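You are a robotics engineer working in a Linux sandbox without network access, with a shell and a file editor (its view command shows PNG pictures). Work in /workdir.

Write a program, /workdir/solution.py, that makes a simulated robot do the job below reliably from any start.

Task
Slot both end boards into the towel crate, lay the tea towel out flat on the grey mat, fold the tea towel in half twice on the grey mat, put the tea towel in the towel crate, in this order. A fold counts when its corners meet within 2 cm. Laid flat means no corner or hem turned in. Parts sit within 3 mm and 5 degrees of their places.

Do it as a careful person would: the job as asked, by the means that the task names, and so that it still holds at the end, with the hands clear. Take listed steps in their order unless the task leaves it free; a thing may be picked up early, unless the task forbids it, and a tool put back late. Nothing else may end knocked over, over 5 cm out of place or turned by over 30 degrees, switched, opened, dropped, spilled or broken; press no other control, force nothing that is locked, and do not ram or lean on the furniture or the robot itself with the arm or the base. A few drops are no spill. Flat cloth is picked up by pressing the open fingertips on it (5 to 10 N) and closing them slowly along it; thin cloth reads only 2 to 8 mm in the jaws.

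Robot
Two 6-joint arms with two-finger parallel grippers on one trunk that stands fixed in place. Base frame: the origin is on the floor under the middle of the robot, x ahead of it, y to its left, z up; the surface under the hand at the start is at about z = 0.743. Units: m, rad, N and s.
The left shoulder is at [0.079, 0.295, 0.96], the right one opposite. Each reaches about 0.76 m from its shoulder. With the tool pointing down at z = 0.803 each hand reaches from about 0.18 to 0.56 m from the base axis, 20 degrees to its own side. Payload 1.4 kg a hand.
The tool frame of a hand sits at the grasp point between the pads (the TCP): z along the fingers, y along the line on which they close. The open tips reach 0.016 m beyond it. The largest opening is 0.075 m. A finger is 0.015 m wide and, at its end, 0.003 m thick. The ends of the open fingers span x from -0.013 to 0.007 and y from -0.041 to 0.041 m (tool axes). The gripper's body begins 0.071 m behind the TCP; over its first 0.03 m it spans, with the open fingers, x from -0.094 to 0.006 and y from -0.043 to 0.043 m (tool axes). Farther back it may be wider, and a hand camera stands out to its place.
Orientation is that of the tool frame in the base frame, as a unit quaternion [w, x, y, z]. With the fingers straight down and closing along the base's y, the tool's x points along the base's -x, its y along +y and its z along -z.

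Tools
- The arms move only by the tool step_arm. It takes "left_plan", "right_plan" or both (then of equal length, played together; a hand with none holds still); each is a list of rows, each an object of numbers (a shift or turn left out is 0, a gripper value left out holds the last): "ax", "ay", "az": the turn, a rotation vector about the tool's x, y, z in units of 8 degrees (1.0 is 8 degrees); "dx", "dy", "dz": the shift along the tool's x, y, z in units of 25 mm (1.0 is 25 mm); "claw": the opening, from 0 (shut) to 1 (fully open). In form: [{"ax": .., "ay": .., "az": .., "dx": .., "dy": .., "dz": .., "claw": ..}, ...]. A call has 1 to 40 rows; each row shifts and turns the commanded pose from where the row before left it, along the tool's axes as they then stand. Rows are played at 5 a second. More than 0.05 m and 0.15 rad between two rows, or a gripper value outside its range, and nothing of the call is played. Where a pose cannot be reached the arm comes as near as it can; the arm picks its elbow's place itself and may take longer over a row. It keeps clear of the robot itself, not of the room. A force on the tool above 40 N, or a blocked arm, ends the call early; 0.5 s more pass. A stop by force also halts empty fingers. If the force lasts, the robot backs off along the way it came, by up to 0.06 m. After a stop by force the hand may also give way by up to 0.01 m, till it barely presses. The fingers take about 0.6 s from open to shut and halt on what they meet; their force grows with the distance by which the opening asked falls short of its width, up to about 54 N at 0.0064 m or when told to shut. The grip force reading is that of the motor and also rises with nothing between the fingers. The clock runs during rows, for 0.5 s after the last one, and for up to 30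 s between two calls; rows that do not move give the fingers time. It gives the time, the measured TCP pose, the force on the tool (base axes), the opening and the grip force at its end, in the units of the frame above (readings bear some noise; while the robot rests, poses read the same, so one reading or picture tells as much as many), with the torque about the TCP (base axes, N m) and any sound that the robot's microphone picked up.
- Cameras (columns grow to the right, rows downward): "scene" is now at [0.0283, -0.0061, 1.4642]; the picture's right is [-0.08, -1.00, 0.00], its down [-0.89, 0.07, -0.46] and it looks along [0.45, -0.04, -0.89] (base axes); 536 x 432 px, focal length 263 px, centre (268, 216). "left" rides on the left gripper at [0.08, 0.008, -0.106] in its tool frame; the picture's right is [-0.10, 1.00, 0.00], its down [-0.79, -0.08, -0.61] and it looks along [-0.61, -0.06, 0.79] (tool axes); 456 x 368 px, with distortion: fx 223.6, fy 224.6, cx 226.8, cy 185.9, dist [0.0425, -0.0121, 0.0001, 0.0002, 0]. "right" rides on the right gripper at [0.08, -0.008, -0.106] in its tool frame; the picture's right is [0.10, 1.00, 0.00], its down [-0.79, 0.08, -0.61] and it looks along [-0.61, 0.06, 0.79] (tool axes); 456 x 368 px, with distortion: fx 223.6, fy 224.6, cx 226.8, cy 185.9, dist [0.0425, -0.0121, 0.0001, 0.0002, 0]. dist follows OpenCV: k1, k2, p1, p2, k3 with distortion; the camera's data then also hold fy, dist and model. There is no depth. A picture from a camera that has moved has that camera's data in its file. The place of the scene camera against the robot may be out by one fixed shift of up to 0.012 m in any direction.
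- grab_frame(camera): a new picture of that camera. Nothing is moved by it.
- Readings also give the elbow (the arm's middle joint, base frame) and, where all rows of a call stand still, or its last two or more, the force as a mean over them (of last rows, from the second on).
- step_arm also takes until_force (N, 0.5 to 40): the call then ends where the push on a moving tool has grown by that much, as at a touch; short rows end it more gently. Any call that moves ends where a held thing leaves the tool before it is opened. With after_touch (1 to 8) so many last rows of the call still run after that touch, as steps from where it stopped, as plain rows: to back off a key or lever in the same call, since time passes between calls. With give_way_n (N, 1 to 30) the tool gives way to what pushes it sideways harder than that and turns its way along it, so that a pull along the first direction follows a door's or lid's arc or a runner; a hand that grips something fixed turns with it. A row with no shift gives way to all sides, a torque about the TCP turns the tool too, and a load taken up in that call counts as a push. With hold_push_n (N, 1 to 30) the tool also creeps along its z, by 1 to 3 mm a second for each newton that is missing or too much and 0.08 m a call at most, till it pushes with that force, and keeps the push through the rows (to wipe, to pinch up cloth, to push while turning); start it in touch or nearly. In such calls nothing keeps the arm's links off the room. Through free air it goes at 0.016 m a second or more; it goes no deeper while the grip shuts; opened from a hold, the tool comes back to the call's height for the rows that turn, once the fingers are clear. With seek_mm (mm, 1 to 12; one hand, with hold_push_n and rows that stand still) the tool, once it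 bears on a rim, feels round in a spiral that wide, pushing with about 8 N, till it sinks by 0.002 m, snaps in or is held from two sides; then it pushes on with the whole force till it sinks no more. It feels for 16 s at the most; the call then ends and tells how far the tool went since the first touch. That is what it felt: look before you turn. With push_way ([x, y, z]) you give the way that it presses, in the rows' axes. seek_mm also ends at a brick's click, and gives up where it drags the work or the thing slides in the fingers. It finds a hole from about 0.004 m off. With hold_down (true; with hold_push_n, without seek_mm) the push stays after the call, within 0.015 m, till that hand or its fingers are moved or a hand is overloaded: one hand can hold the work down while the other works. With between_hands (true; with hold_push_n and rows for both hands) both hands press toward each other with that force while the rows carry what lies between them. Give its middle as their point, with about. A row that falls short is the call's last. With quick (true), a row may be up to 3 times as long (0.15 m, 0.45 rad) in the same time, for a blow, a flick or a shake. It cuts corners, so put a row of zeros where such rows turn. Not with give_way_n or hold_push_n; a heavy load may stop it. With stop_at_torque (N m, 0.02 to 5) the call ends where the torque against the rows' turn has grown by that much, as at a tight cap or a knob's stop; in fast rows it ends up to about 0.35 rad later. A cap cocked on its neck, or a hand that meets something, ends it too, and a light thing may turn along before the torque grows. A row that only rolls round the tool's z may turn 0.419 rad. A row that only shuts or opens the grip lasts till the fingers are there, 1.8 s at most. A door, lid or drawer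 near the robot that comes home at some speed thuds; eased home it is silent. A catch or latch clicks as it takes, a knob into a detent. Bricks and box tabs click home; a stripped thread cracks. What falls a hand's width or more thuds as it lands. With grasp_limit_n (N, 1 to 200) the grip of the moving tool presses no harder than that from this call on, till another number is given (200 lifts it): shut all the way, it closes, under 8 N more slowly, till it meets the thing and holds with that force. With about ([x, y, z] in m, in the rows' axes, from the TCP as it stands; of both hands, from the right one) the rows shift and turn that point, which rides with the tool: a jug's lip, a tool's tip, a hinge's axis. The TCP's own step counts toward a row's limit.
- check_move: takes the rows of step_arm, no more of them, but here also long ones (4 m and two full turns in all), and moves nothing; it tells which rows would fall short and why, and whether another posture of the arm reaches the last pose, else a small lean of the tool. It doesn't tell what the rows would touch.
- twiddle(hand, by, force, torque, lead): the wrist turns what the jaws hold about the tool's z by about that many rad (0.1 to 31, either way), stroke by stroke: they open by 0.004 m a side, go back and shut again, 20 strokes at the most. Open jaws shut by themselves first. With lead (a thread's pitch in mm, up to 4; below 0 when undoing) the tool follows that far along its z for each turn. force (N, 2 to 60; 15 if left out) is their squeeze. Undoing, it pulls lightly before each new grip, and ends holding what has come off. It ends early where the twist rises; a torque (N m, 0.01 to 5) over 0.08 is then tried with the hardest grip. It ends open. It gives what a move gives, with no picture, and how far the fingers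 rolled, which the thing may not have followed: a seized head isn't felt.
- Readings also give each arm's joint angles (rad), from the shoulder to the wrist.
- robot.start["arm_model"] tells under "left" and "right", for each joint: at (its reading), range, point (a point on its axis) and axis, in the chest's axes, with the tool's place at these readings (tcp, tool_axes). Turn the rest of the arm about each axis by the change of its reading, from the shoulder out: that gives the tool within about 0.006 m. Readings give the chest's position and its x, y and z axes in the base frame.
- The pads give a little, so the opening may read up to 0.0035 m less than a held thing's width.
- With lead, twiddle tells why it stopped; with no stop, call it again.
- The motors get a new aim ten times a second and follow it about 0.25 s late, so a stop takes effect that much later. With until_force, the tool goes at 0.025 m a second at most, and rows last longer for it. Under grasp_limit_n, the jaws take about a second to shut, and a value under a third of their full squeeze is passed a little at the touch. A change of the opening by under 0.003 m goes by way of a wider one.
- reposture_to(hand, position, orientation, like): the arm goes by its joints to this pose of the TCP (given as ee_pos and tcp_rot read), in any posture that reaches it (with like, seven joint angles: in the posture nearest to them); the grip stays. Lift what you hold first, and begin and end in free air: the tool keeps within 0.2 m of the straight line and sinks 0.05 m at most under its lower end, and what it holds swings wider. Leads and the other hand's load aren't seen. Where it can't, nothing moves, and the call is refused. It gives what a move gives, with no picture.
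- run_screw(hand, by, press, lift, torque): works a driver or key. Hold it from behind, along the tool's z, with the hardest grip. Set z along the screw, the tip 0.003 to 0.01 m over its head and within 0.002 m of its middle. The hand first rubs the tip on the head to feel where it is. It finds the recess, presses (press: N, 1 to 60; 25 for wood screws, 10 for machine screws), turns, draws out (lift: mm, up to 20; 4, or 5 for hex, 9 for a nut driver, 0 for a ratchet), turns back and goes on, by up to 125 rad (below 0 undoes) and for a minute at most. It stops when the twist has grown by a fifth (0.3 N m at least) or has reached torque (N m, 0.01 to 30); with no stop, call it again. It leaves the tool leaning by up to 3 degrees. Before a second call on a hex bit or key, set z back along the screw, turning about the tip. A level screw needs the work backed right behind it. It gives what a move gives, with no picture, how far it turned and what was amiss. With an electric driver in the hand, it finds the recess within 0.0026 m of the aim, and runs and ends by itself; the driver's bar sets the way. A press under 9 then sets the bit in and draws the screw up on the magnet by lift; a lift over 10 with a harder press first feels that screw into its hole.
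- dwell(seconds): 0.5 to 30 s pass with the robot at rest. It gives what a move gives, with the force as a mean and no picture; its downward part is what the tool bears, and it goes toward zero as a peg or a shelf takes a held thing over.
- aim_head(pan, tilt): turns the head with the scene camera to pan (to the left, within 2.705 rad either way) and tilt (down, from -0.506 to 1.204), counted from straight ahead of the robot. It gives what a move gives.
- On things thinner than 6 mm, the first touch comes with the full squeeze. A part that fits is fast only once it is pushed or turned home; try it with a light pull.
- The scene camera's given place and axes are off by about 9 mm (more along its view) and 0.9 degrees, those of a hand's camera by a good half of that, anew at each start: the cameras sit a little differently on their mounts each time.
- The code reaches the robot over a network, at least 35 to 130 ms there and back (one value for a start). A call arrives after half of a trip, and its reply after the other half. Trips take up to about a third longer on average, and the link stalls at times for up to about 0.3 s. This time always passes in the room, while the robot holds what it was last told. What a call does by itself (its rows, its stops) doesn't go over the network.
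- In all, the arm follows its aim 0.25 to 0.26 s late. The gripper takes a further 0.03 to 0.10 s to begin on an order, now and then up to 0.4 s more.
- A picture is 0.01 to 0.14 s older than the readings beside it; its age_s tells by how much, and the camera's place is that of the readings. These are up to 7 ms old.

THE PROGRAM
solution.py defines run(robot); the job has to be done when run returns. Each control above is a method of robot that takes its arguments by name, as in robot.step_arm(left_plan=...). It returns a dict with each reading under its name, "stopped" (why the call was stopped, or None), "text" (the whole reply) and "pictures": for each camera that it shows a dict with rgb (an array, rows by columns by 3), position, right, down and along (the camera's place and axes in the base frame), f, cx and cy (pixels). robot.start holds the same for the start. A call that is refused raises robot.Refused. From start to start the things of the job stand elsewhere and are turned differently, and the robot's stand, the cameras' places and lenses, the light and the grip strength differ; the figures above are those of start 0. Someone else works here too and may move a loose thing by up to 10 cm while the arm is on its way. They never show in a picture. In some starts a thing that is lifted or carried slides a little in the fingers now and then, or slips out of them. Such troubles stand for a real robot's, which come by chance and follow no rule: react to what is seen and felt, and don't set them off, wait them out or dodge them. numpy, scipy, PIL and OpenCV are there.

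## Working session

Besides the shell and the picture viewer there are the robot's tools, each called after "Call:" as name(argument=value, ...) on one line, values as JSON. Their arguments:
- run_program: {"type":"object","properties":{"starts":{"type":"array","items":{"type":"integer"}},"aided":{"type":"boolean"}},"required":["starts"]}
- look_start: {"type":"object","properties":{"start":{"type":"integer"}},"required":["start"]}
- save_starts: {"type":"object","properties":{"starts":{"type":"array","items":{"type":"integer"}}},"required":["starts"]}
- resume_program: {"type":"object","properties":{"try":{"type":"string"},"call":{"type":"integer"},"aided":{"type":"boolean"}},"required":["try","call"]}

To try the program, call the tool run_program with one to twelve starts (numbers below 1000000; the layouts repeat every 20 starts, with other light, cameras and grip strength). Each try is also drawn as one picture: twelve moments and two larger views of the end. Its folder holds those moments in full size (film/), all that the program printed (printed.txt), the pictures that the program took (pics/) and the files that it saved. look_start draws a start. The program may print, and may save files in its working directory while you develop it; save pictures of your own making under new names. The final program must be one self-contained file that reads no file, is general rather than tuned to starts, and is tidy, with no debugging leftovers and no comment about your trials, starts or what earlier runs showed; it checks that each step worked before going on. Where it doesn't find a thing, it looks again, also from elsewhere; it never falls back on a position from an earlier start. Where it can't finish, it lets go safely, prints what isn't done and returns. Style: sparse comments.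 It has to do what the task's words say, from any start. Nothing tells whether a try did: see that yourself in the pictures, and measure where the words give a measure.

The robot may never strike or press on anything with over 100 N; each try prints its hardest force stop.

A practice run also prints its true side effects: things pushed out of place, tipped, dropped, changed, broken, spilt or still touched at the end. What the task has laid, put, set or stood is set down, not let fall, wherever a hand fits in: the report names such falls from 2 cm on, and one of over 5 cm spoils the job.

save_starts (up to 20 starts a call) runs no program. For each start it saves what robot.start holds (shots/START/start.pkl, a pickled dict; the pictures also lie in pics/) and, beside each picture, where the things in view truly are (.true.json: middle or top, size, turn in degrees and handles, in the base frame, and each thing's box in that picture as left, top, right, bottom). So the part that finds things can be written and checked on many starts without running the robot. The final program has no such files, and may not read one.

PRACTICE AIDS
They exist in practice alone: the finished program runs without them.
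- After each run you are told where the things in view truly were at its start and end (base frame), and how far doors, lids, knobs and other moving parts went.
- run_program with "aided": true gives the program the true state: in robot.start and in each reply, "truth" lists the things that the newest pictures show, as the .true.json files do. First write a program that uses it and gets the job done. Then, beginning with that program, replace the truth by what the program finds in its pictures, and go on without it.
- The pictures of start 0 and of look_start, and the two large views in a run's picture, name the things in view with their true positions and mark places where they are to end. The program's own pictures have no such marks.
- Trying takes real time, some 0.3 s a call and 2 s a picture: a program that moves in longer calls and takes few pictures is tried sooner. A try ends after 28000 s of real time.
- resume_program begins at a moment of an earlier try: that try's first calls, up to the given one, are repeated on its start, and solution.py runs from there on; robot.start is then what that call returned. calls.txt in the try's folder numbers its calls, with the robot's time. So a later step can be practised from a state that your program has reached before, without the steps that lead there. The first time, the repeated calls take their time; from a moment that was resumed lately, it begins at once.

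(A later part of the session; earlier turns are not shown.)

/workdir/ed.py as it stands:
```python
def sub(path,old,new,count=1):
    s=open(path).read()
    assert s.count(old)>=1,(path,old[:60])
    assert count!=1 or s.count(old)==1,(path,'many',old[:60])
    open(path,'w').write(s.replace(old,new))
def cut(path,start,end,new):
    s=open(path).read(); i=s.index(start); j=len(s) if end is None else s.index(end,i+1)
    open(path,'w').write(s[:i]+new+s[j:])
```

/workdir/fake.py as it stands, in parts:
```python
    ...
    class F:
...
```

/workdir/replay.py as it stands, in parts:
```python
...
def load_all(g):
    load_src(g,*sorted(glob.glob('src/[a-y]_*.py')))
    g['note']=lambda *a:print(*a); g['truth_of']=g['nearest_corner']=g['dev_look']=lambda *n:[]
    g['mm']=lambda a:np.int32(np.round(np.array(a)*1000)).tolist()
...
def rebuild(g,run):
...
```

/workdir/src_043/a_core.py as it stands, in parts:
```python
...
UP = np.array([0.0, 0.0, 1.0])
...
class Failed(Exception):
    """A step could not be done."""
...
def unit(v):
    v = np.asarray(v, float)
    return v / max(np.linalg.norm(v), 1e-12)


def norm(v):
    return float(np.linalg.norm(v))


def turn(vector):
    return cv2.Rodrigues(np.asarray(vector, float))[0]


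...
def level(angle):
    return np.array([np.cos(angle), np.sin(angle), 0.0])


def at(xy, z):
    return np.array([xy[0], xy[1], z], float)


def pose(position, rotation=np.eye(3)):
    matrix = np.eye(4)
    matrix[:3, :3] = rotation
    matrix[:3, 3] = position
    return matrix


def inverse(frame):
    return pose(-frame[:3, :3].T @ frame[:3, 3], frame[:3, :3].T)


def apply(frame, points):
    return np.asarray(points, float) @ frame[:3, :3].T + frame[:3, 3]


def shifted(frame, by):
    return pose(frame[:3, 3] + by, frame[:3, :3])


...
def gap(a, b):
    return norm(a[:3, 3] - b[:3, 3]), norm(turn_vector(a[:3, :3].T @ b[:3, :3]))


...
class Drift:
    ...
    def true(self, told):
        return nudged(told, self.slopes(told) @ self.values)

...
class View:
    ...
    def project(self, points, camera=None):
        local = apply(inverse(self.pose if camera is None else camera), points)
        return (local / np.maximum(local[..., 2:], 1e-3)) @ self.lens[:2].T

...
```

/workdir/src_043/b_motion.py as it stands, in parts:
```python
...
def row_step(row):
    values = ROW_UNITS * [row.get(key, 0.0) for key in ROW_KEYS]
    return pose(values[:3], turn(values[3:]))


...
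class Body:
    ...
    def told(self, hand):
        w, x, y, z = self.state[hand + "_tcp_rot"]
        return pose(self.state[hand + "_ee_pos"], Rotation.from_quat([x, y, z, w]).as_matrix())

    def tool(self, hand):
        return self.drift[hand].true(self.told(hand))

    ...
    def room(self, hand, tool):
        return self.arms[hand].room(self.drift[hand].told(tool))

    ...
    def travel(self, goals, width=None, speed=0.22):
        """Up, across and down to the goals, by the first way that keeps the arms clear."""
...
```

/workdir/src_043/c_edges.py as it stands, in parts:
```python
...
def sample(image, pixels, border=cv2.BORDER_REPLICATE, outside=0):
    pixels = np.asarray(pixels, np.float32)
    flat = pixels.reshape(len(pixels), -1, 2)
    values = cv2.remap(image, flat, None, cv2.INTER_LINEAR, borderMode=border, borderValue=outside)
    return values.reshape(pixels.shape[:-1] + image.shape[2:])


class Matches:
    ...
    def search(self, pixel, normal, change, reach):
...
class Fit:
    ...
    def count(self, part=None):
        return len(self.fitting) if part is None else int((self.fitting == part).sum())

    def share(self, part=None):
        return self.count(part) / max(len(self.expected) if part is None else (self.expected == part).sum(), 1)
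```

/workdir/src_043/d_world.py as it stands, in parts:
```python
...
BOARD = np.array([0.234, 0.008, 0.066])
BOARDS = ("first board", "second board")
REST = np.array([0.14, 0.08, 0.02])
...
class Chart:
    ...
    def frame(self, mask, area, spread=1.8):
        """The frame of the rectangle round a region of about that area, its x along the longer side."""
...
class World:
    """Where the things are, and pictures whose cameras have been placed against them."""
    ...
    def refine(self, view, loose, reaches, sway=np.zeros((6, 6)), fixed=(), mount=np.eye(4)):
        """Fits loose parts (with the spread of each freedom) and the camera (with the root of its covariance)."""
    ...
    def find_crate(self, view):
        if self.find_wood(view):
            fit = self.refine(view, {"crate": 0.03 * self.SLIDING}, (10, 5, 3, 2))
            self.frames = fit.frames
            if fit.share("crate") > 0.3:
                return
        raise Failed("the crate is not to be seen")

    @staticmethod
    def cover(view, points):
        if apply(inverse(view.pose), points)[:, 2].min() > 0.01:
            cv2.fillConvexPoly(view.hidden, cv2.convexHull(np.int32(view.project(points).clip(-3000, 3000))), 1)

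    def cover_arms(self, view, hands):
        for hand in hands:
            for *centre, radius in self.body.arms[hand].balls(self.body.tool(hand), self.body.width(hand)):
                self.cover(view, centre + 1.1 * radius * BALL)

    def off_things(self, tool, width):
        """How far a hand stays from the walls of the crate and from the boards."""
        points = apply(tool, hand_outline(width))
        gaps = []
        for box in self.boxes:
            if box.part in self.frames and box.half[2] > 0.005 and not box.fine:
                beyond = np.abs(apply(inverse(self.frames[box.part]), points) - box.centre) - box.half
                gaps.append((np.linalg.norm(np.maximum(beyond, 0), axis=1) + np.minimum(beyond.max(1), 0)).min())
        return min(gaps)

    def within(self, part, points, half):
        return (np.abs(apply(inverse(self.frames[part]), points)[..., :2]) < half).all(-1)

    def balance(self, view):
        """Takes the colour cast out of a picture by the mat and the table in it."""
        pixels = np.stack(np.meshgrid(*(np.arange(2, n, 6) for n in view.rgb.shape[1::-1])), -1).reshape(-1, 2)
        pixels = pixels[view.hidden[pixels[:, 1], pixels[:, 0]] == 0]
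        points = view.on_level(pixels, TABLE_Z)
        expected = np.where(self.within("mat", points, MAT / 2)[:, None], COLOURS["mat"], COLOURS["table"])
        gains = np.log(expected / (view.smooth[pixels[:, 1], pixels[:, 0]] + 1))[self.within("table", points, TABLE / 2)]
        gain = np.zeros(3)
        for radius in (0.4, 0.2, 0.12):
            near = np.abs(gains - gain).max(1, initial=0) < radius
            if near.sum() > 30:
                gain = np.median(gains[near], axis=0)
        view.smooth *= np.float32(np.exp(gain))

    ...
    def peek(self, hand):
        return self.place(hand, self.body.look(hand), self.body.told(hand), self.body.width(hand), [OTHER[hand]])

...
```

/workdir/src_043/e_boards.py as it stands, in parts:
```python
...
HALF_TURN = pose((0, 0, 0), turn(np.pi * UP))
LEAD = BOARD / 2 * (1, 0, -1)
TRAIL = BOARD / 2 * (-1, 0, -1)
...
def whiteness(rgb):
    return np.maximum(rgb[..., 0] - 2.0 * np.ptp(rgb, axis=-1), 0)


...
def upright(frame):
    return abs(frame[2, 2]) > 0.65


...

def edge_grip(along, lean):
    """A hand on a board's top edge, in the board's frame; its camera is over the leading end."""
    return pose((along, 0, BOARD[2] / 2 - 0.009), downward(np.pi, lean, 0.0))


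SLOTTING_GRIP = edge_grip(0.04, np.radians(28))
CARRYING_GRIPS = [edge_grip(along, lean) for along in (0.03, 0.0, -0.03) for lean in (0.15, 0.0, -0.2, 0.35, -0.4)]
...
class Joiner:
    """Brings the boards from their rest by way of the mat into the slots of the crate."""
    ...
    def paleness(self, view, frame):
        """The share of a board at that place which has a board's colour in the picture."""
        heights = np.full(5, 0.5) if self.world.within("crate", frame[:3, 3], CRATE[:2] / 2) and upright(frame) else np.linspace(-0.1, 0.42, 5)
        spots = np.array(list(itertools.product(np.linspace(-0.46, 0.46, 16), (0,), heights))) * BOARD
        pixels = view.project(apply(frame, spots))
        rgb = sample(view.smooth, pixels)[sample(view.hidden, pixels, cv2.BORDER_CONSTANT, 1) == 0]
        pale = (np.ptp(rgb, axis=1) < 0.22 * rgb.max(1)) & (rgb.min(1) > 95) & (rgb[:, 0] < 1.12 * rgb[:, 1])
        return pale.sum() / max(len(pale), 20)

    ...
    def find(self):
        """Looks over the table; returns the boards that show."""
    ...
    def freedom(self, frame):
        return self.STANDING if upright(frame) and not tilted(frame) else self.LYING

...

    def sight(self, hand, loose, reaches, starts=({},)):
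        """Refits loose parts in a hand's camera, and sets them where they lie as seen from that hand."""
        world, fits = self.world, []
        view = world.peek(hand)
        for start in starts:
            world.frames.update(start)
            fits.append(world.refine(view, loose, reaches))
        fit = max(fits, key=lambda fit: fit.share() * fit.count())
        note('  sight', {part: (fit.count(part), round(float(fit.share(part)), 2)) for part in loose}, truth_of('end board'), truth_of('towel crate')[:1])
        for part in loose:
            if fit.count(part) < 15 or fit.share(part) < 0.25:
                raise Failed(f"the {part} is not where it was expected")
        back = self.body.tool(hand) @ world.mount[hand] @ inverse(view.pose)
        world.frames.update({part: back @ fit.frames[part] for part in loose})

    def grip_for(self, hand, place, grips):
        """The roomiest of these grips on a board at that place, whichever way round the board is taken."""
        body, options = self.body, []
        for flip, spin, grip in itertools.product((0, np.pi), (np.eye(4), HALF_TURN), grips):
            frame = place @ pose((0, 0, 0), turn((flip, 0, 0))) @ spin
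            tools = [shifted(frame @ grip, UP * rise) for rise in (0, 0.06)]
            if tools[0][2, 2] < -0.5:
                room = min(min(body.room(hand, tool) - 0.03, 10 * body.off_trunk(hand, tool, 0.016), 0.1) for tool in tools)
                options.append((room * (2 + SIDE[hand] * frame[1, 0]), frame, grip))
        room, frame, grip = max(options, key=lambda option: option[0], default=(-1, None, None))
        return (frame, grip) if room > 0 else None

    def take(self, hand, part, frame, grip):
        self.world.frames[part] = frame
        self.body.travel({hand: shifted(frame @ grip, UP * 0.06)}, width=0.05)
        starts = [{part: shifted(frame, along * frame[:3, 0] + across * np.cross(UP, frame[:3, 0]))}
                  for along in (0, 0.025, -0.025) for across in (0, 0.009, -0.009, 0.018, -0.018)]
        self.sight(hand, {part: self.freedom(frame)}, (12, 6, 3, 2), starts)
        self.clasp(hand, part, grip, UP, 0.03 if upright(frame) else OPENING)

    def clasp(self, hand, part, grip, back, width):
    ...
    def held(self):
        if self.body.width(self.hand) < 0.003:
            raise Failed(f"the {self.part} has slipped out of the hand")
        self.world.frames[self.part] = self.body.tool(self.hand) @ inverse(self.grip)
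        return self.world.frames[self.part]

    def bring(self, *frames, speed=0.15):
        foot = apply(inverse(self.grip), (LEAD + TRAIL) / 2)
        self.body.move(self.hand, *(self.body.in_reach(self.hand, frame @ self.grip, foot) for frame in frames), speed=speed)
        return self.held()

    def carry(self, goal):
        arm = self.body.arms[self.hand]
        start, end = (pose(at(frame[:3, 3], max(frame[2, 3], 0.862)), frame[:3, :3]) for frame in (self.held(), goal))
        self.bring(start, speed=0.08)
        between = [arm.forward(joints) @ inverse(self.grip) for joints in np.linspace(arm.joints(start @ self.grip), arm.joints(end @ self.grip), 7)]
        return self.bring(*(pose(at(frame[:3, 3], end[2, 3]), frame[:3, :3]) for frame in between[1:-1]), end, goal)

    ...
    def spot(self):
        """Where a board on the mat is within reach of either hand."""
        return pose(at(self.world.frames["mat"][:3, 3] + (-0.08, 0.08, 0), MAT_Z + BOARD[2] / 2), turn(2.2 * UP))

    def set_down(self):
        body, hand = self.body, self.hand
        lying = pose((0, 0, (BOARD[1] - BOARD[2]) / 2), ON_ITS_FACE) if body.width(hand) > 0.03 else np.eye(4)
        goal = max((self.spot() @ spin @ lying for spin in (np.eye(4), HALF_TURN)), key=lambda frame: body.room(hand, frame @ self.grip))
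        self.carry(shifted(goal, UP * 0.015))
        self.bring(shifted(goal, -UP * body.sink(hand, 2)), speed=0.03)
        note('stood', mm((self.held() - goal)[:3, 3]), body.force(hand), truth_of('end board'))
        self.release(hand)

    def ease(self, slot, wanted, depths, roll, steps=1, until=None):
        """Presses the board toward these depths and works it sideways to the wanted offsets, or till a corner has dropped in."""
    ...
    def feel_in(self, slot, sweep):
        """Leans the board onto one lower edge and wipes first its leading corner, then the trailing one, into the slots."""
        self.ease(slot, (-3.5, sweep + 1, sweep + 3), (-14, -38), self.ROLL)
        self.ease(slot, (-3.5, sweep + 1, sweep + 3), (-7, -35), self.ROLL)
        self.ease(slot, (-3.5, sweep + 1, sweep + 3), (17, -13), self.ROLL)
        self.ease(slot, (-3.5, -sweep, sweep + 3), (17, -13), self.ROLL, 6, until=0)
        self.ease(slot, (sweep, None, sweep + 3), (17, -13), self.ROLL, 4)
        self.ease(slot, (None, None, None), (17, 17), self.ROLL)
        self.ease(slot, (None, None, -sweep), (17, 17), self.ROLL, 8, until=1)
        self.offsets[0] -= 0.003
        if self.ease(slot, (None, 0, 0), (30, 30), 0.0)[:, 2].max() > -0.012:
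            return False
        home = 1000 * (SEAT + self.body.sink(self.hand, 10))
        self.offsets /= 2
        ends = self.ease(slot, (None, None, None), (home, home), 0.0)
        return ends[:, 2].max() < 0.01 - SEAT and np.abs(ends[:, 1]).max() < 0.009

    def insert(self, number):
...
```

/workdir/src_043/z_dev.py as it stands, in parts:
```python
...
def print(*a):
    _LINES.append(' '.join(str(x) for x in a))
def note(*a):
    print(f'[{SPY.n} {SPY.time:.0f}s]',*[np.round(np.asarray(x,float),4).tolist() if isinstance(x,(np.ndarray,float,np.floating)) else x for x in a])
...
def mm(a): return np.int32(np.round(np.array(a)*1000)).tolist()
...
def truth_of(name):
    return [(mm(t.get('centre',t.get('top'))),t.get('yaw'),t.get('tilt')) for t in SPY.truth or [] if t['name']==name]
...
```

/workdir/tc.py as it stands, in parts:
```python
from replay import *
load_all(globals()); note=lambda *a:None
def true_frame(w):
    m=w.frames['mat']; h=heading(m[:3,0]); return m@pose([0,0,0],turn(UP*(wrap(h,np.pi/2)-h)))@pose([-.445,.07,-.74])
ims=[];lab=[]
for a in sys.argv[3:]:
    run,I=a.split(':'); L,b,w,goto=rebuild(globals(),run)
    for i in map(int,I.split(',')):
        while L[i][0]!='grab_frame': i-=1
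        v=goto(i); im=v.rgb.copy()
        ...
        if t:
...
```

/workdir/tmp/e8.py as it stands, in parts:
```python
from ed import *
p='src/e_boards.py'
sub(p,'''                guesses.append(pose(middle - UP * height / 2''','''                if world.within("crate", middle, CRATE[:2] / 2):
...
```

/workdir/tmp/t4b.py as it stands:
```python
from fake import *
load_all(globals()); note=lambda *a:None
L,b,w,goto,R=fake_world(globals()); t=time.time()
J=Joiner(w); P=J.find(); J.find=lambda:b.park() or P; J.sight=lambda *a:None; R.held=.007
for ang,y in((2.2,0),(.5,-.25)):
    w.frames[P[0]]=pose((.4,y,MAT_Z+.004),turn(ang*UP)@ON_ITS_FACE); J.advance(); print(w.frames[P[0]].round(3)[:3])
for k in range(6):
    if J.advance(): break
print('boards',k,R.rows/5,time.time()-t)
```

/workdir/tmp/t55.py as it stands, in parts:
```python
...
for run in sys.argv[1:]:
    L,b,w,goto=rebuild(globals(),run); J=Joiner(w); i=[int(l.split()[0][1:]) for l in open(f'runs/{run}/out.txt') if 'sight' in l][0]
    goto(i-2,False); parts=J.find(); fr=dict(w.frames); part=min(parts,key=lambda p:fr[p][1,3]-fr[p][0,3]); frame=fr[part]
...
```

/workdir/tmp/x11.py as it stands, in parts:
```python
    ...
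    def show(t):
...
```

View /workdir/tmp/v.png

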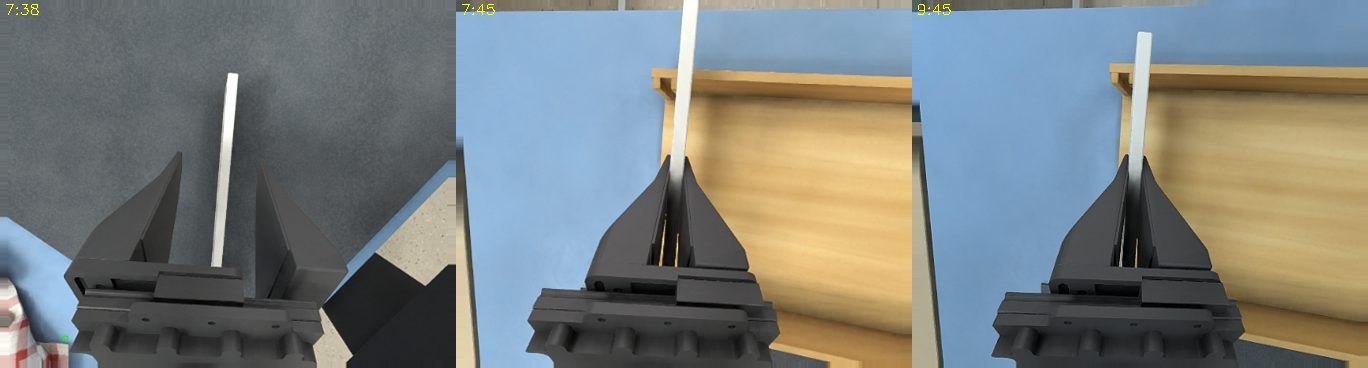

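```bash
cd /workdir; cat > tmp/t57.py <<'E'
from replay import *
load_all(globals()); note=lambda *a:None
L,b,w,goto=rebuild(globals(),'043_start7'); goto(98,False); T=b.told('right'); low=[]
for r in L[99][1]['right_plan']:
    T=T@row_step(r); f=b.drift['right'].true(T)@inverse(SLOTTING_GRIP); q=apply(f,[LEAD,TRAIL]); low.append(mm(q[q[:,2].argmin()]))
print(low[::2])
E
./py tmp/t57.py; cat > tmp/e.py <<'E'
from ed import *
p='src/e_boards.py'
cut(p,"    def sight(","    def grip_for(",'''    @staticmethod
    def overhang(view, frame):
        """How far the leading end of a standing board shows beyond that of its frame; None if it does not show."""
        reach = np.arange(-0.03, 0.04, 0.0005)
        pixels = view.project(apply(frame, BOARD / 2 * (1, 0, 1) + np.outer(reach, (1, 0, 0))))
        white = whiteness(sample(view.smooth, pixels))
        beyond = (white < 0.6 * np.median(white[:10])) & (sample(view.hidden, pixels, cv2.BORDER_CONSTANT, 1) == 0)
        return reach[beyond][0] if beyond.any() and upright(frame) else None

    def sight(self, hand, part, loose, starts):
        """Refits a board and other loose parts in a hand's camera, as seen from that hand; tells whether its end shows."""
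        world, fits = self.world, []
        view = world.peek(hand)
        for world.frames[part] in starts:
            fits.append(world.refine(view, loose, (12, 6, 3, 2)))
        fit = max(fits, key=lambda fit: fit.share() * fit.count())
        overhang = self.overhang(view, fit.frames[part])
        if overhang is not None:
            world.frames = fit.frames | {part: fit.frames[part] @ pose((overhang, 0, 0))}
            fit = world.refine(view, loose, (3, 2))
        note('  sight', overhang, {part: (fit.count(part), round(float(fit.share(part)), 2)) for part in loose}, truth_of('end board'), truth_of('towel crate')[:1])
        back = self.body.tool(hand) @ world.mount[hand] @ inverse(view.pose)
        for thing in loose:
            if fit.count(thing) < 15 or fit.share(thing) < 0.25:
                raise Failed(f"the {thing} is not where it was expected")
            world.frames[thing] = back @ fit.frames[thing]
        return overhang is not None

''')
cut(p,"        self.world.frames[part] = frame\n        self.body.travel({hand: shifted(frame @ grip, UP * 0.06)}","        self.clasp(hand, part, grip, UP,",'''        self.body.travel({hand: shifted(frame @ grip, UP * 0.06)}, width=0.05)
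        starts = [shifted(frame, across * np.cross(UP, frame[:3, 0])) for across in (0, 0.009, -0.009, 0.018, -0.018)]
        self.sight(hand, part, {part: self.freedom(frame)}, starts)
''')
sub(p,'''            self.held()
            self.sight(hand, {self.part: self.IN_HAND, "crate": 0.008 * World.SLIDING}, (12, 6, 3, 2))
''','''            if not self.sight(hand, self.part, {self.part: self.IN_HAND, "crate": 0.008 * World.SLIDING}, [self.held()]):
                raise Failed(f"the {self.part} has slid in the fingers")
''')
sub(p,'''        return self.bring(*(pose(at(frame[:3, 3], end[2, 3]), frame[:3, :3]) for frame in between[1:-1]), end, goal)''',
'''        return self.bring(*(levelled(frame, end[2, 3]) for frame in between[1:-1]), end, goal)''')
sub(p,"def edge_grip(",'''def levelled(frame, z):
    """A board's frame at that height, with its long edges level."""
    along = frame[:3, 0]
    return pose(at(frame[:3, 3], z), turn(np.arcsin(along[2]) * unit(np.cross(UP, along))) @ frame[:3, :3])


def edge_grip(''')
sub(p,'''        goal = max((self.spot() @ spin @ lying for spin in (np.eye(4), HALF_TURN)), key=lambda frame: body.room(hand, frame @ self.grip))''',
'''        goal = max((self.spot() @ spin @ lying for spin in (np.eye(4), HALF_TURN)),
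                   key=lambda frame: min(body.room(hand, frame @ self.grip), 0.08) - 0.01 * gap(frame @ self.grip, body.tool(hand))[1])''')
sub(p,"(17, -13), self.ROLL, 6, until=0)","(17, -13), self.ROLL, 8, until=0)")
sub(p,'''        self.ease(slot, (None, None, None), (17, 17), self.ROLL)
''','''        self.offsets[0] += 0.0015 * sweep
        self.ease(slot, (None, None, None), (17, 17), self.ROLL)
''')
sub(p,"        self.offsets[0] -= 0.003\n","        self.offsets[0] -= 0.001\n")
E
python3 -c "import sys;sys.path.insert(0,'.');exec(open('tmp/e.py').read())"
cat > tmp/t54.py <<'E'
# replays the in-hand sight
from replay import *
load_all(globals()); truth_of=lambda n:[]; N=[]; note=lambda *a:N.append(a)
for run in sys.argv[1:]:
    L,b,w,goto=rebuild(globals(),run); J=Joiner(w); out=[]
    for l in open(f'runs/{run}/out.txt'):
        i=int(l.split()[0][1:]) if l[0]=='[' else 0
        if '  grip' in l:
            goto(i-1,False); b.robot.n=i; p='first board'; f=b.tool('right')@inverse(shifted(SLOTTING_GRIP,(0,0,.002)))
            try: J.sight('right',p,{p:J.IN_HAND,'crate':.008*World.SLIDING},[f])
            except Failed as e: print(e)
            out.append(('hand',N[-1][1] and mm(N[-1][1]),mm(10*((inverse(w.frames[p])@b.tool('right'))-SLOTTING_GRIP)[:3,3])[0],l.split('grip [')[1].split(',')[0]))
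        elif 'sight' in l and "'crate'" not in l and len(out)<2:
            goto(i-2,False); parts=J.find(); fr=dict(w.frames); h=L[i][1]['camera']; goto(i-1,False); b.robot.n=i; w.frames.update(fr)
            p=min(parts,key=lambda p:norm((fr[p]-b.tool(h))[:2,3])); f=max((fr[p],fr[p]@HALF_TURN),key=lambda f:-f[:3,0]@b.tool(h)[:3,0]*-1*-1*-1)
            J.sight(h,p,{p:J.STANDING},[shifted(f,a*f[:3,1]) for a in (0,.009,-.009,.018,-.018)]); out.append((h,N[-1][1] and mm(N[-1][1]),mm(apply(inverse(f),w.frames[p][:3,3]))[:2]))
    print(run,out)
E
./py tmp/t54.py $(cd runs; ls -d 043*);  ./py tmp/t4b.py 040_start12 2>&1 | grep -v '^ *\[' | tail
```

```text
[[543, -555, 811], [534, -500, 795], [520, -439, 780], [502, -374, 768], [479, -307, 761], [455, -238, 758], [428, -172, 763], [402, -107, 772], [375, -50, 784], [350, 5, 799], [326, 51, 812], [304, 93, 825], [434, -84, 787]]
043_start0 [('left', None, [-1, 9]), ('right', 1, [-4, -5]), ('hand', 1, 7, '12'), ('hand', 1, -12, '-9')]
043_start11 [('left', 1, [0, 5]), ('right', 1, [-3, -6]), ('hand', 1, 13, '14'), ('hand', 1, 5, '5'), ('hand', 1, 19, '15')]
043_start14 [('left', 1, [-4, 9]), ('right', 1, [-3, -3]), ('hand', 1, 11, '16'), ('hand', 1, 24, '27'), ('hand', 1, 22, '27'), ('hand', 1, 10, '11')]
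043_start17 [('left', 1, [0, 6]), ('right', 1, [-5, -4]), ('hand', 0, 15, '14'), ('hand', 1, -22, '-25')]
043_start19 [('left', 0, [-5, 14]), ('right', 1, [-2, -4]), ('hand', 0, 5, '5'), ('hand', 1, 8, '4')]
043_start2 [('left', 1, [-4, 7]), ('right', 1, [-4, -3]), ('hand', 1, -1, '-1'), ('hand', 1, 12, '8')]
043_start3 [('left', 1, [-1, 5]), ('right', 1, [-3, -2]), ('hand', 1, 9, '13'), ('hand', 1, -8, '4'), ('hand', 1, 0, '11'), ('hand', 1, -1, '9'), ('hand', 1, 3, '13')]
043_start5 [('left', 1, [-3, 9]), ('right', 1, [-3, -5]), ('hand', 1, 15, '15'), ('hand', None, 5, '11')]
043_start6 [('left', 1, [-1, 4]), ('right', 1, [-2, -5]), ('hand', 1, -2, '5'), ('hand', 1, -15, '-11')]
043_start7 [('left', 1, [-1, 10]), ('right', 1, [-4, -5]), ('hand', None, 24, '47'), ('hand', None, -8, '38'), ('hand', None, -5, '34')]
043_start8 [('left', 1, [0, 8]), ('right', 1, [1, -6]), ('hand', 1, 6, '4'), ('hand', 1, 4, '4'), ('hand', 1, 16, '13'), ('hand', 1, 15, '11'), ('hand', 1, -1, '0')]
043_start9 [('left', 1, [0, 10]), ('right', 1, [-3, -6]), ('hand', 1, 16, '13'), ('hand', 1, -1, '1')]
Traceback (most recent call last):
  File "/workdir/tmp/t4b.py", line 8, in <module>
    if J.advance(): break
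       ~~~~~~~~~^^
  File "src/e_boards.py", line 323, in advance
    self.insert(free[0])
    ~~~~~~~~~~~^^^^^^^^^
  File "src/e_boards.py", line 297, in insert
    raise Failed(f"the {self.part} has slid in the fingers")
Failed: the first board has slid in the fingers
```

```bash
cd /workdir; i=$(grep '  grip' runs/043_start5/out.txt | tail -1 | cut -d' ' -f1 | tr -d '['); j=$(grep '  grip' runs/043_start6/out.txt | tail -1 | cut -d' ' -f1 | tr -d '['); cat tmp/t4b.py; ./py tc.py 2 1 043_start5:$i 043_start6:$j
```

```text
from fake import *
load_all(globals()); note=lambda *a:None
L,b,w,goto,R=fake_world(globals()); t=time.time()
J=Joiner(w); P=J.find(); J.find=lambda:b.park() or P; J.sight=lambda *a:None; R.held=.007
for ang,y in((2.2,0),(.5,-.25)):
    w.frames[P[0]]=pose((.4,y,MAT_Z+.004),turn(ang*UP)@ON_ITS_FACE); J.advance(); print(w.frames[P[0]].round(3)[:3])
for k in range(6):
    if J.advance(): break
print('boards',k,R.rows/5,time.time()-t)
```

View /workdir/tmp/v.png

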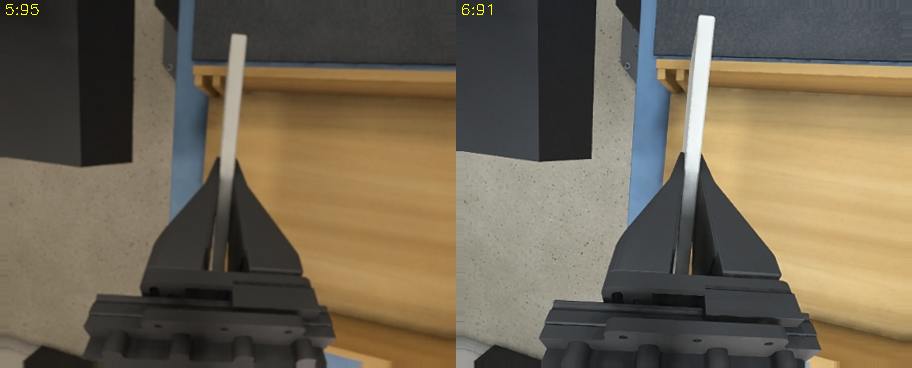

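```bash
cd /workdir; cat > tmp/e.py <<'E'
from ed import *
p='src/e_boards.py'
sub(p,'''        white = whiteness(sample(view.smooth, pixels))
        beyond = (white < 0.6 * np.median(white[:10])) &''','''        rgb = sample(view.smooth, pixels)
        beyond = (rgb < 0.75 * np.median(rgb[:10], axis=0)).any(1) &''')
sub(p,"SLOTTING_GRIP = edge_grip(0.04,","SLOTTING_GRIP = edge_grip(0.043,")
sub('tmp/t4b.py',"J.sight=lambda *a:None","J.sight=lambda h,p,l,s:w.frames.update({p:s[0]}) or True")
E
python3 -c "import sys;sys.path.insert(0,'.');exec(open('tmp/e.py').read())"; ./py tmp/t54.py $(cd runs; ls -d 043*) | grep -o "'hand', [A-Za-z0-9-]*" | sort | uniq -c;  ./py tmp/t4b.py 040_start12 2>&1 | grep -v '^ *\[' | tail
cat > tmp/sum.py <<'E'
import sys,re
for r in sys.argv[1:]:
    out=[]
    for l in open(r+'/out.txt'):
        m=re.match(r'\[(\d+) (\d+)s\] (\S+) (.*)',l)
        if not m: continue
        n,t,k,x=m.groups()
        if k=='look':
            a=x.split(); q=''.join(str(min(9,int(float(v)*10))) for v in re.search(r'\[(.*?)\]',x)[1].split(',')); out.append(f"| {n}:{a[0][1:] if a[0][0]=='0' else a[0]} q{q}"+(f" d{a[-1]}" if float(a[0])>.9 else ''))
        elif k=='TIDY': out.append('T'+re.sub(r"[^0-9.,]","",x).replace('.0,',',').replace('0.0',''))
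        elif k=='untuck': out.append('u')
        elif k=='RELAY': out.append('R'+re.sub(r"[^0-9.,]","",x).replace('.0',''))
        elif k=='relay': out.append('to' if x=='True' else 'aw')
        elif k=='neighbours': out.append('nb')
        elif k=='taut' and float(x.split()[1])<.4: out.append('s'+x.split()[1][2:4])
        elif k=='failed' and out: out.append('F('+x[4:26]+')')
        elif k in('FOLD1','FIX1'): out.append(k+re.search(r'gaps \[(\d+, \d+)',x)[1].join('()'))
        elif k in('FOLD2','STOWED'): out.append(k+re.search(r'(\d+)\] dent',x)[1].join('()'))
    print(r.split('start')[1],' '.join(out)); print()
E
python3 tmp/sum.py $(ls -d runs/043* | grep -v start7)
```

```text
     17 'hand', 0
     14 'hand', 1
      3 'hand', None
boards 5 308.8 6.293834209442139
0 | 114:.22 q0230 s20 | 135:.38 q0080 F(towel is out of reach) | 149:.27 q0000 F(towel is out of reach) | 163:.31 q6000 F(towel is out of reach) | 177:.23 q0030 F(towel is out of reach) | 191:.27 q3100 F(towel is out of reach) | 205:.27 q0000 F(towel is out of reach) | 219:.25 q0900 F(towel is out of reach) | 233:.28 q0300 nb s33 | 273:.80 q0084 R0,4 aw s34 | 293:.95 q8009 d45 T1,5,22 u | 312:.72 q8009 R0,8 to | 335:.67 q7066 R1,8 to | 353:.61 q7700 nb s34

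11 | 139:.22 q0020 s21 | 161:.26 q4050 nb s35 | 201:.83 q0049 R0,8 aw s34 | 218:1.00 q9827 d26 T0,2,35 u | 236:1.03 q8798 d16 s39 FOLD1(18, 32) FIX1(4, 6) FOLD2(5) STOWED(83)

14 | 152:.23 q0030 s26 | 175:.30 q0070 nb s35 | 216:.90 q6288 T1,5,35 u | 234:.76 q7488 R0,4 aw s34 | 251:.97 q8989 d49 T1,2,35 | 261:1.01 q7989 d41 s39 FOLD1(29, 8) FIX1(17, 7) FOLD2(17) F(yer of the towel stays) | 382:.28 q0752 F(towel is out of reach) | 397:.23 q8200 s33 | 421:.40 q0056 s37

17 | 123:.23 q0031 s25 | 146:.34 q4190 nb s34 | 184:.84 q0666 R0,8 aw s34 | 202:1.01 q7088 d36 T1,2,22 u | 221:.85 q8809 R0,4 to s34 | 241:1.02 q8988 d10 FOLD1(11, 31) FIX1(6, 19) FOLD2(53) | 299:.29 q9555 s34 | 323:.34 q6308 nb s34 | 363:.72 q7032 R1,8 aw s33 | 381:1.02 q6545 d12 s39 FOLD1(19, 17) FIX1(14, 7) FOLD2(187)

19 | 114:.22 q0000 s19 | 135:.24 q0200 s18 | 156:.24 q0090 nb s34 | 195:.77 q6008 R1,8 aw s33 | 213:.96 q7579 d28 T1,2,22 | 223:.96 q8607 d31 T1,2,22 u | 247:.81 q8407 R0,8 to s32 | 266:.94 q9707 d36 T1,2,35 u | 285:.86 q9937 R0,8 aw s29 | 303:.92 q7809 d38 T0,2,22 u | 321:.88 q9728 R1,4 to s34 | 339:.94 q9389 d46 T0,5,22 u | 357:.94 q7759 d40 T0,5,35 | 369:.97 q7469 d36 s39 FOLD1(29, 20) FIX1(8, 6) FOLD2(30) STOWED(37)

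2 | 118:.23 q0024 s23 | 141:.35 q0056 nb s35 | 180:.91 q7678 d26 T0,2,22 | 191:.90 q7498 T0,2,22 | 201:.92 q8988 d23 T1,5,22 | 212:.92 q8998 d23 T1,5,22 | 223:.92 q8999 d24 R0,4 aw s35 | 240:1.04 q7258 d7 T0,5,35 u | 258:1.02 q6668 d11 FOLD1(32, 31) FIX1(11, 6) FOLD2(39) F(towel is out of reach) | 320:.28 q2695 F(towel is out of reach) | 335:.17 q0000 F(towel is out of reach) | 350:.22 q0306 F(towel is out of reach) | 365:.21 q0700 F(towel is out of reach) | 380:.28 q0000 s38

3 | 176:.23 q0021 s25 | 199:.36 q0090 nb s33 | 238:.89 q2464 T0,2,22 u | 257:.89 q8579 T1,5,35 | 267:.90 q7869 T0,5,35 | 277:.90 q7769 T1,2,22 | 288:.91 q7457 d29 R1,8 aw s36 | 305:1.05 q6877 d5 FOLD1(4, 4) FIX1(4, 4) FOLD2(16) STOWED(28)

5 | 115:.23 q0046 s16 | 136:.23 q0000 nb s34 | 175:.87 q0189 R0,4 aw s34 | 192:1.04 q7887 d7 FOLD1(27, 32) FIX1(4, 6) FOLD2(25) F(yer of the towel stays) | 309:.25 q8650 s36 | 333:.58 q0070 nb s35 | 373:.88 q0079 R0,8 aw s34 | 391:.99 q6992 d17 T0,5,22 u

6 | 114:.23 q0010 s22 | 137:.29 q2030 s27 | 162:.29 q0110 s30 | 186:.33 q8007 s35 | 213:.50 q0390 s36 | 237:.51 q3043 s38 | 262:.49 q0093 s34 | 286:.48 q2089 s32 | 308:.37 q1156 R0,8 aw s34 | 326:.97 q0089 d38 T1,2,35 u | 345:.63 q0209 R1,8 to s39 | 369:.69 q1008 R0,4 aw s33

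8 | 179:.23 q0030 s24 | 202:.32 q2060 nb s33 | 241:.87 q6376 R0,8 aw s34 | 258:.98 q8849 d49 T1,5,35 | 269:1.00 q8758 d32 s37 FOLD1(15, 35) F(ped in row 18 (right h) | 309:.54 q9079 nb s35 | 348:.85 q3077 R0,4 aw s34 | 365:1.03 q6786 d13 FOLD1(30, 8) FIX1(7, 3) FOLD2(39) STOWED(47)

9 | 111:.23 q0022 s23 | 133:.37 q0390 nb s34 | 172:.85 q0276 R1,4 aw s36 | 189:1.05 q9889 d7 FOLD1(22, 32) FIX1(22, 15) FOLD2(36) STOWED(334)
```

```bash
cd /workdir; cat > tmp/folds.py <<'E'
import sys,re,pickle,numpy as np
for r in sys.argv[1:]:
    L=None
    for l in open(r+'/out.txt'):
        m=re.match(r'\[(\d+) (\d+)s\] (\S+) (.*)',l)
        if not m: continue
        n,t,k,x=m.groups(); n=int(n)
        if k in('FLAT','FOLD1','FIX1','FOLD2','FIX2','STOWED'):
            L=L or pickle.load(open(r+'/log.pkl','rb'))
            c=np.array([t['own_corners'] for _,_,o in L[:n+1] for t in o.get('truth',[]) if t['name']=='tea towel'][-1])*1000
            if k=='FLAT':
                A,B=sorted(([0,1],[2,3]),key=lambda p:-c[p[0],1]); (lb,lt),(rb,rt)=(sorted(p,key=lambda i:c[i,0]) for p in (A,B)); D=lambda a,b:int(np.linalg.norm(c[a]-c[b]))
                print(); print(r.split('start')[1],n,re.sub(r"[^0-9.,-]","",x),'sides',D(lb,lt),D(rb,rt),D(lb,rb),D(lt,rt),end=' ')
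            elif k in('FOLD1','FIX1'):
                u=(c[lb]-c[rb])[:2]; u/=np.linalg.norm(u); M=np.array([u,[u[1],-u[0]]]).T
                print(k,n,*[str(np.int32((c[a]-c[b])[:2]@M).tolist()).replace(' ','') for a,b in((lt,lb),(rt,rb))],end=' ')
            else:
                if k=='STOWED': M=np.array([[-1,0],[0,-1]]).T
                print(k,n,str(np.int32((c[[lt,rt,rb]]-c[lb])[:,:2]@M).tolist()).replace(' ',''),end=' ')
        elif k=='scooped': print('sc',x.split()[1],end=' ')
print()
E
python3 tmp/folds.py $(ls -d runs/043* | grep -v start7)
```

```text
11 236 0.003,0.0,1.0 sides 305 314 432 430 FOLD1 255 [1,-17] [4,-31] FIX1 276 [0,-4] [5,-2] sc 0 FOLD2 293 [[0,-4],[3,-1],[1,-1]] sc 0 STOWED 316 [[70,44],[46,55],[48,51]] 
14 261 0.0,0.008,1.0 sides 316 288 435 436 FOLD1 280 [0,-28] [4,-7] FIX1 301 [-1,-16] [6,-2] sc 0 FOLD2 317 [[0,-17],[11,-12],[9,-4]] sc 144 sc 351 sc 224 sc 420 
17 241 0.0,0.008,3.0 sides 300 296 433 430 FOLD1 259 [-11,0] [-30,-3] FIX1 280 [-5,1] [-5,18] sc 0 FOLD2 295 [[-4,0],[-26,-7],[-49,-19]] 
17 381 0.0,0.008,1.0 sides 310 268 422 392 FOLD1 398 [-4,-16] [-11,-14] FIX1 417 [-4,-5] [10,-9] sc 0 FOLD2 433 [[-2,-7],[-32,-13],[-178,-53]] 
19 369 0.0,0.0,3.0 sides 314 290 423 432 FOLD1 387 [4,-28] [4,-19] FIX1 408 [-1,-7] [5,-3] sc 0 FOLD2 425 [[-1,-7],[-3,-25],[-17,-24]] sc 0 STOWED 449 [[-29,-1],[-21,-20],[-26,-26]] 
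2 258 0.0,0.0,1.0 sides 310 292 430 435 FOLD1 276 [0,-31] [-2,-30] FIX1 297 [-5,-9] [5,-1] sc 0 FOLD2 314 [[0,-8],[35,0],[37,-3]] 
3 305 0.003,0.008,1.0 sides 313 317 435 428 FOLD1 322 [-2,2] [-2,2] FIX1 335 [-2,2] [2,2] sc 0 FOLD2 352 [[-2,4],[11,-3],[7,-4]] sc 0 STOWED 375 [[0,7],[24,-2],[28,3]] 
5 192 0.0,0.0,1.0 sides 309 309 429 437 FOLD1 211 [-3,-27] [-2,-31] FIX1 232 [-3,-2] [5,-2] sc 0 FOLD2 247 [[9,-5],[23,-2],[24,-2]] sc 420 sc 420 sc 420 sc 420 
8 269 0.003,0.0,3.0 sides 309 289 437 435 FOLD1 286 [-14,4] [-10,-33] 
8 365 0.0,0.0,1.0 sides 301 297 425 437 FOLD1 383 [23,-17] [7,3] FIX1 405 [6,0] [2,1] sc 0 FOLD2 421 [[17,-3],[39,4],[38,5]] sc 0 STOWED 443 [[-12,3],[34,10],[30,18]] 
9 189 0.0,0.008,3.0 sides 316 311 432 437 FOLD1 213 [-9,-19] [-5,-31] FIX1 233 [-8,-20] [3,-14] sc 0 FOLD2 250 [[-6,-20],[27,-12],[25,-4]] sc 0 STOWED 272 [[23,7],[219,235],[223,249]] 
```

```bash
cd /workdir; cat tmp/insp.py | head -30; ./py tc.py 4 0.8 043_start5:211,213,214,249 043_start2:276,278,279,316 043_start9:213,215,216,252 043_start3:322,324,325,354
```

```text
# usage: insp.py cols scale run:from-to ...   rectified close-ups round the true corners
from replay import *
load_all(globals()); note=lambda *a:None
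def true_frame(w):
    m=w.frames['mat']; h=heading(m[:3,0]); return m@pose([0,0,0],turn(UP*(wrap(h,np.pi/2)-h)))@pose([-.445,.07,-.74])
ims=[];lab=[]
for a in sys.argv[3:]:
    run,r=a.split(':'); lo,hi=map(int,r.split('-')); L,b,w,goto=rebuild(globals(),run)
    for i in range(lo,min(hi,len(L))):
        if L[i][0]!='grab_frame' or L[i][1]['camera']=='scene': continue
        v=goto(i)
        if v.pose[2,2]>-.9: continue
        t=[t for t in L[i][2]['truth'] if t['name']=='tea towel']
        if not t: continue
        C=apply(true_frame(w),t[0]['own_corners']); P=C[np.linalg.norm((C-v.pose[:3,3])[:,:2],axis=1).argmin()]; C=C[np.linalg.norm(C-P,axis=1)<.08]; C=C[C[:,2].argsort()]
        ch=Chart(v,C[-1,2]-.002,C.mean(0)+.03*unit(at(v.pose[:3,3]-C.mean(0),0)),(.16,.16),.0005); im=np.uint8(sample(v.rgb,ch.pixels)).copy()
        for n,c in enumerate(C): cv2.circle(im,tuple(np.int32(ch.cell(v.on_level(v.project(c),ch.z))[::-1])),4,(0,255,0) if n==len(C)-1 else (0,0,255) if n==0 else (255,255,0),1)
        ims.append(im[::-1,::-1].copy()); lab.append(run.split('start')[1]+':'+str(i))
mont(ims,'tmp/v.png',int(sys.argv[1]),float(sys.argv[2]),lab)
```

View /workdir/tmp/v.png

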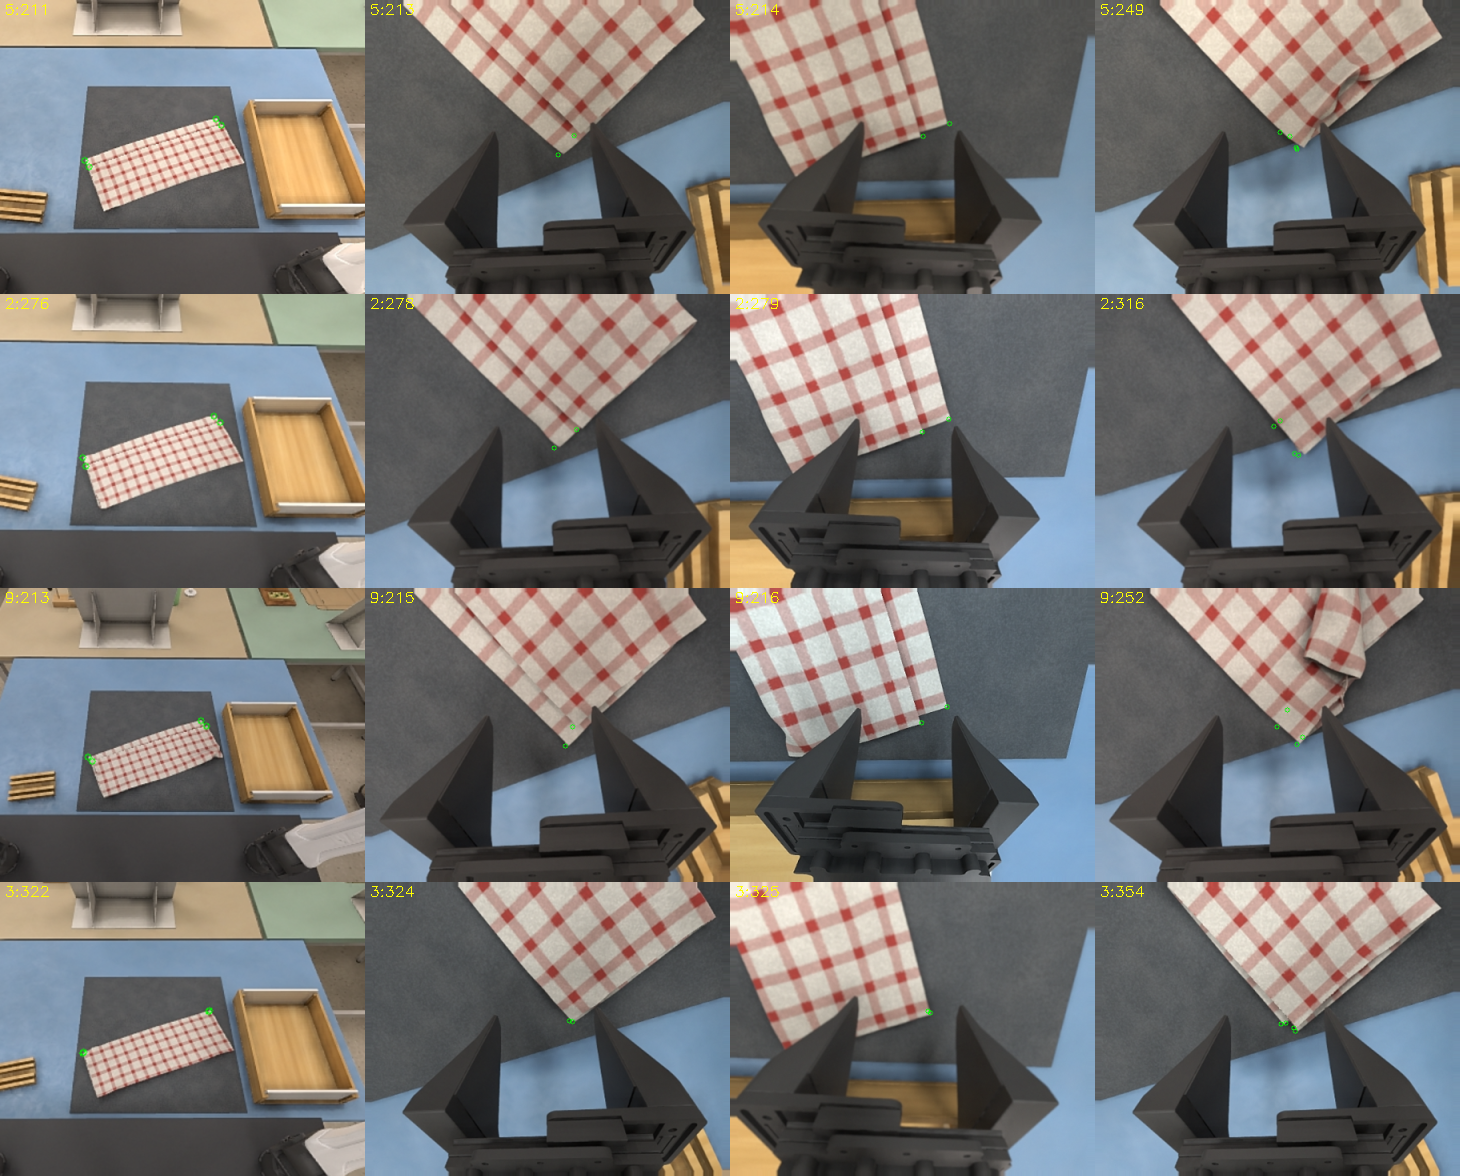

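```bash
cd /workdir; ./py tc.py 5 0.66 043_start11:295,308,314,316,318 043_start3:354,367,373,375,377 043_start19:427,441,447,449,451 043_start8:423,435,441,443,445 043_start5:252,261,275 043_start17:295,433
```

```text
(no output)
```

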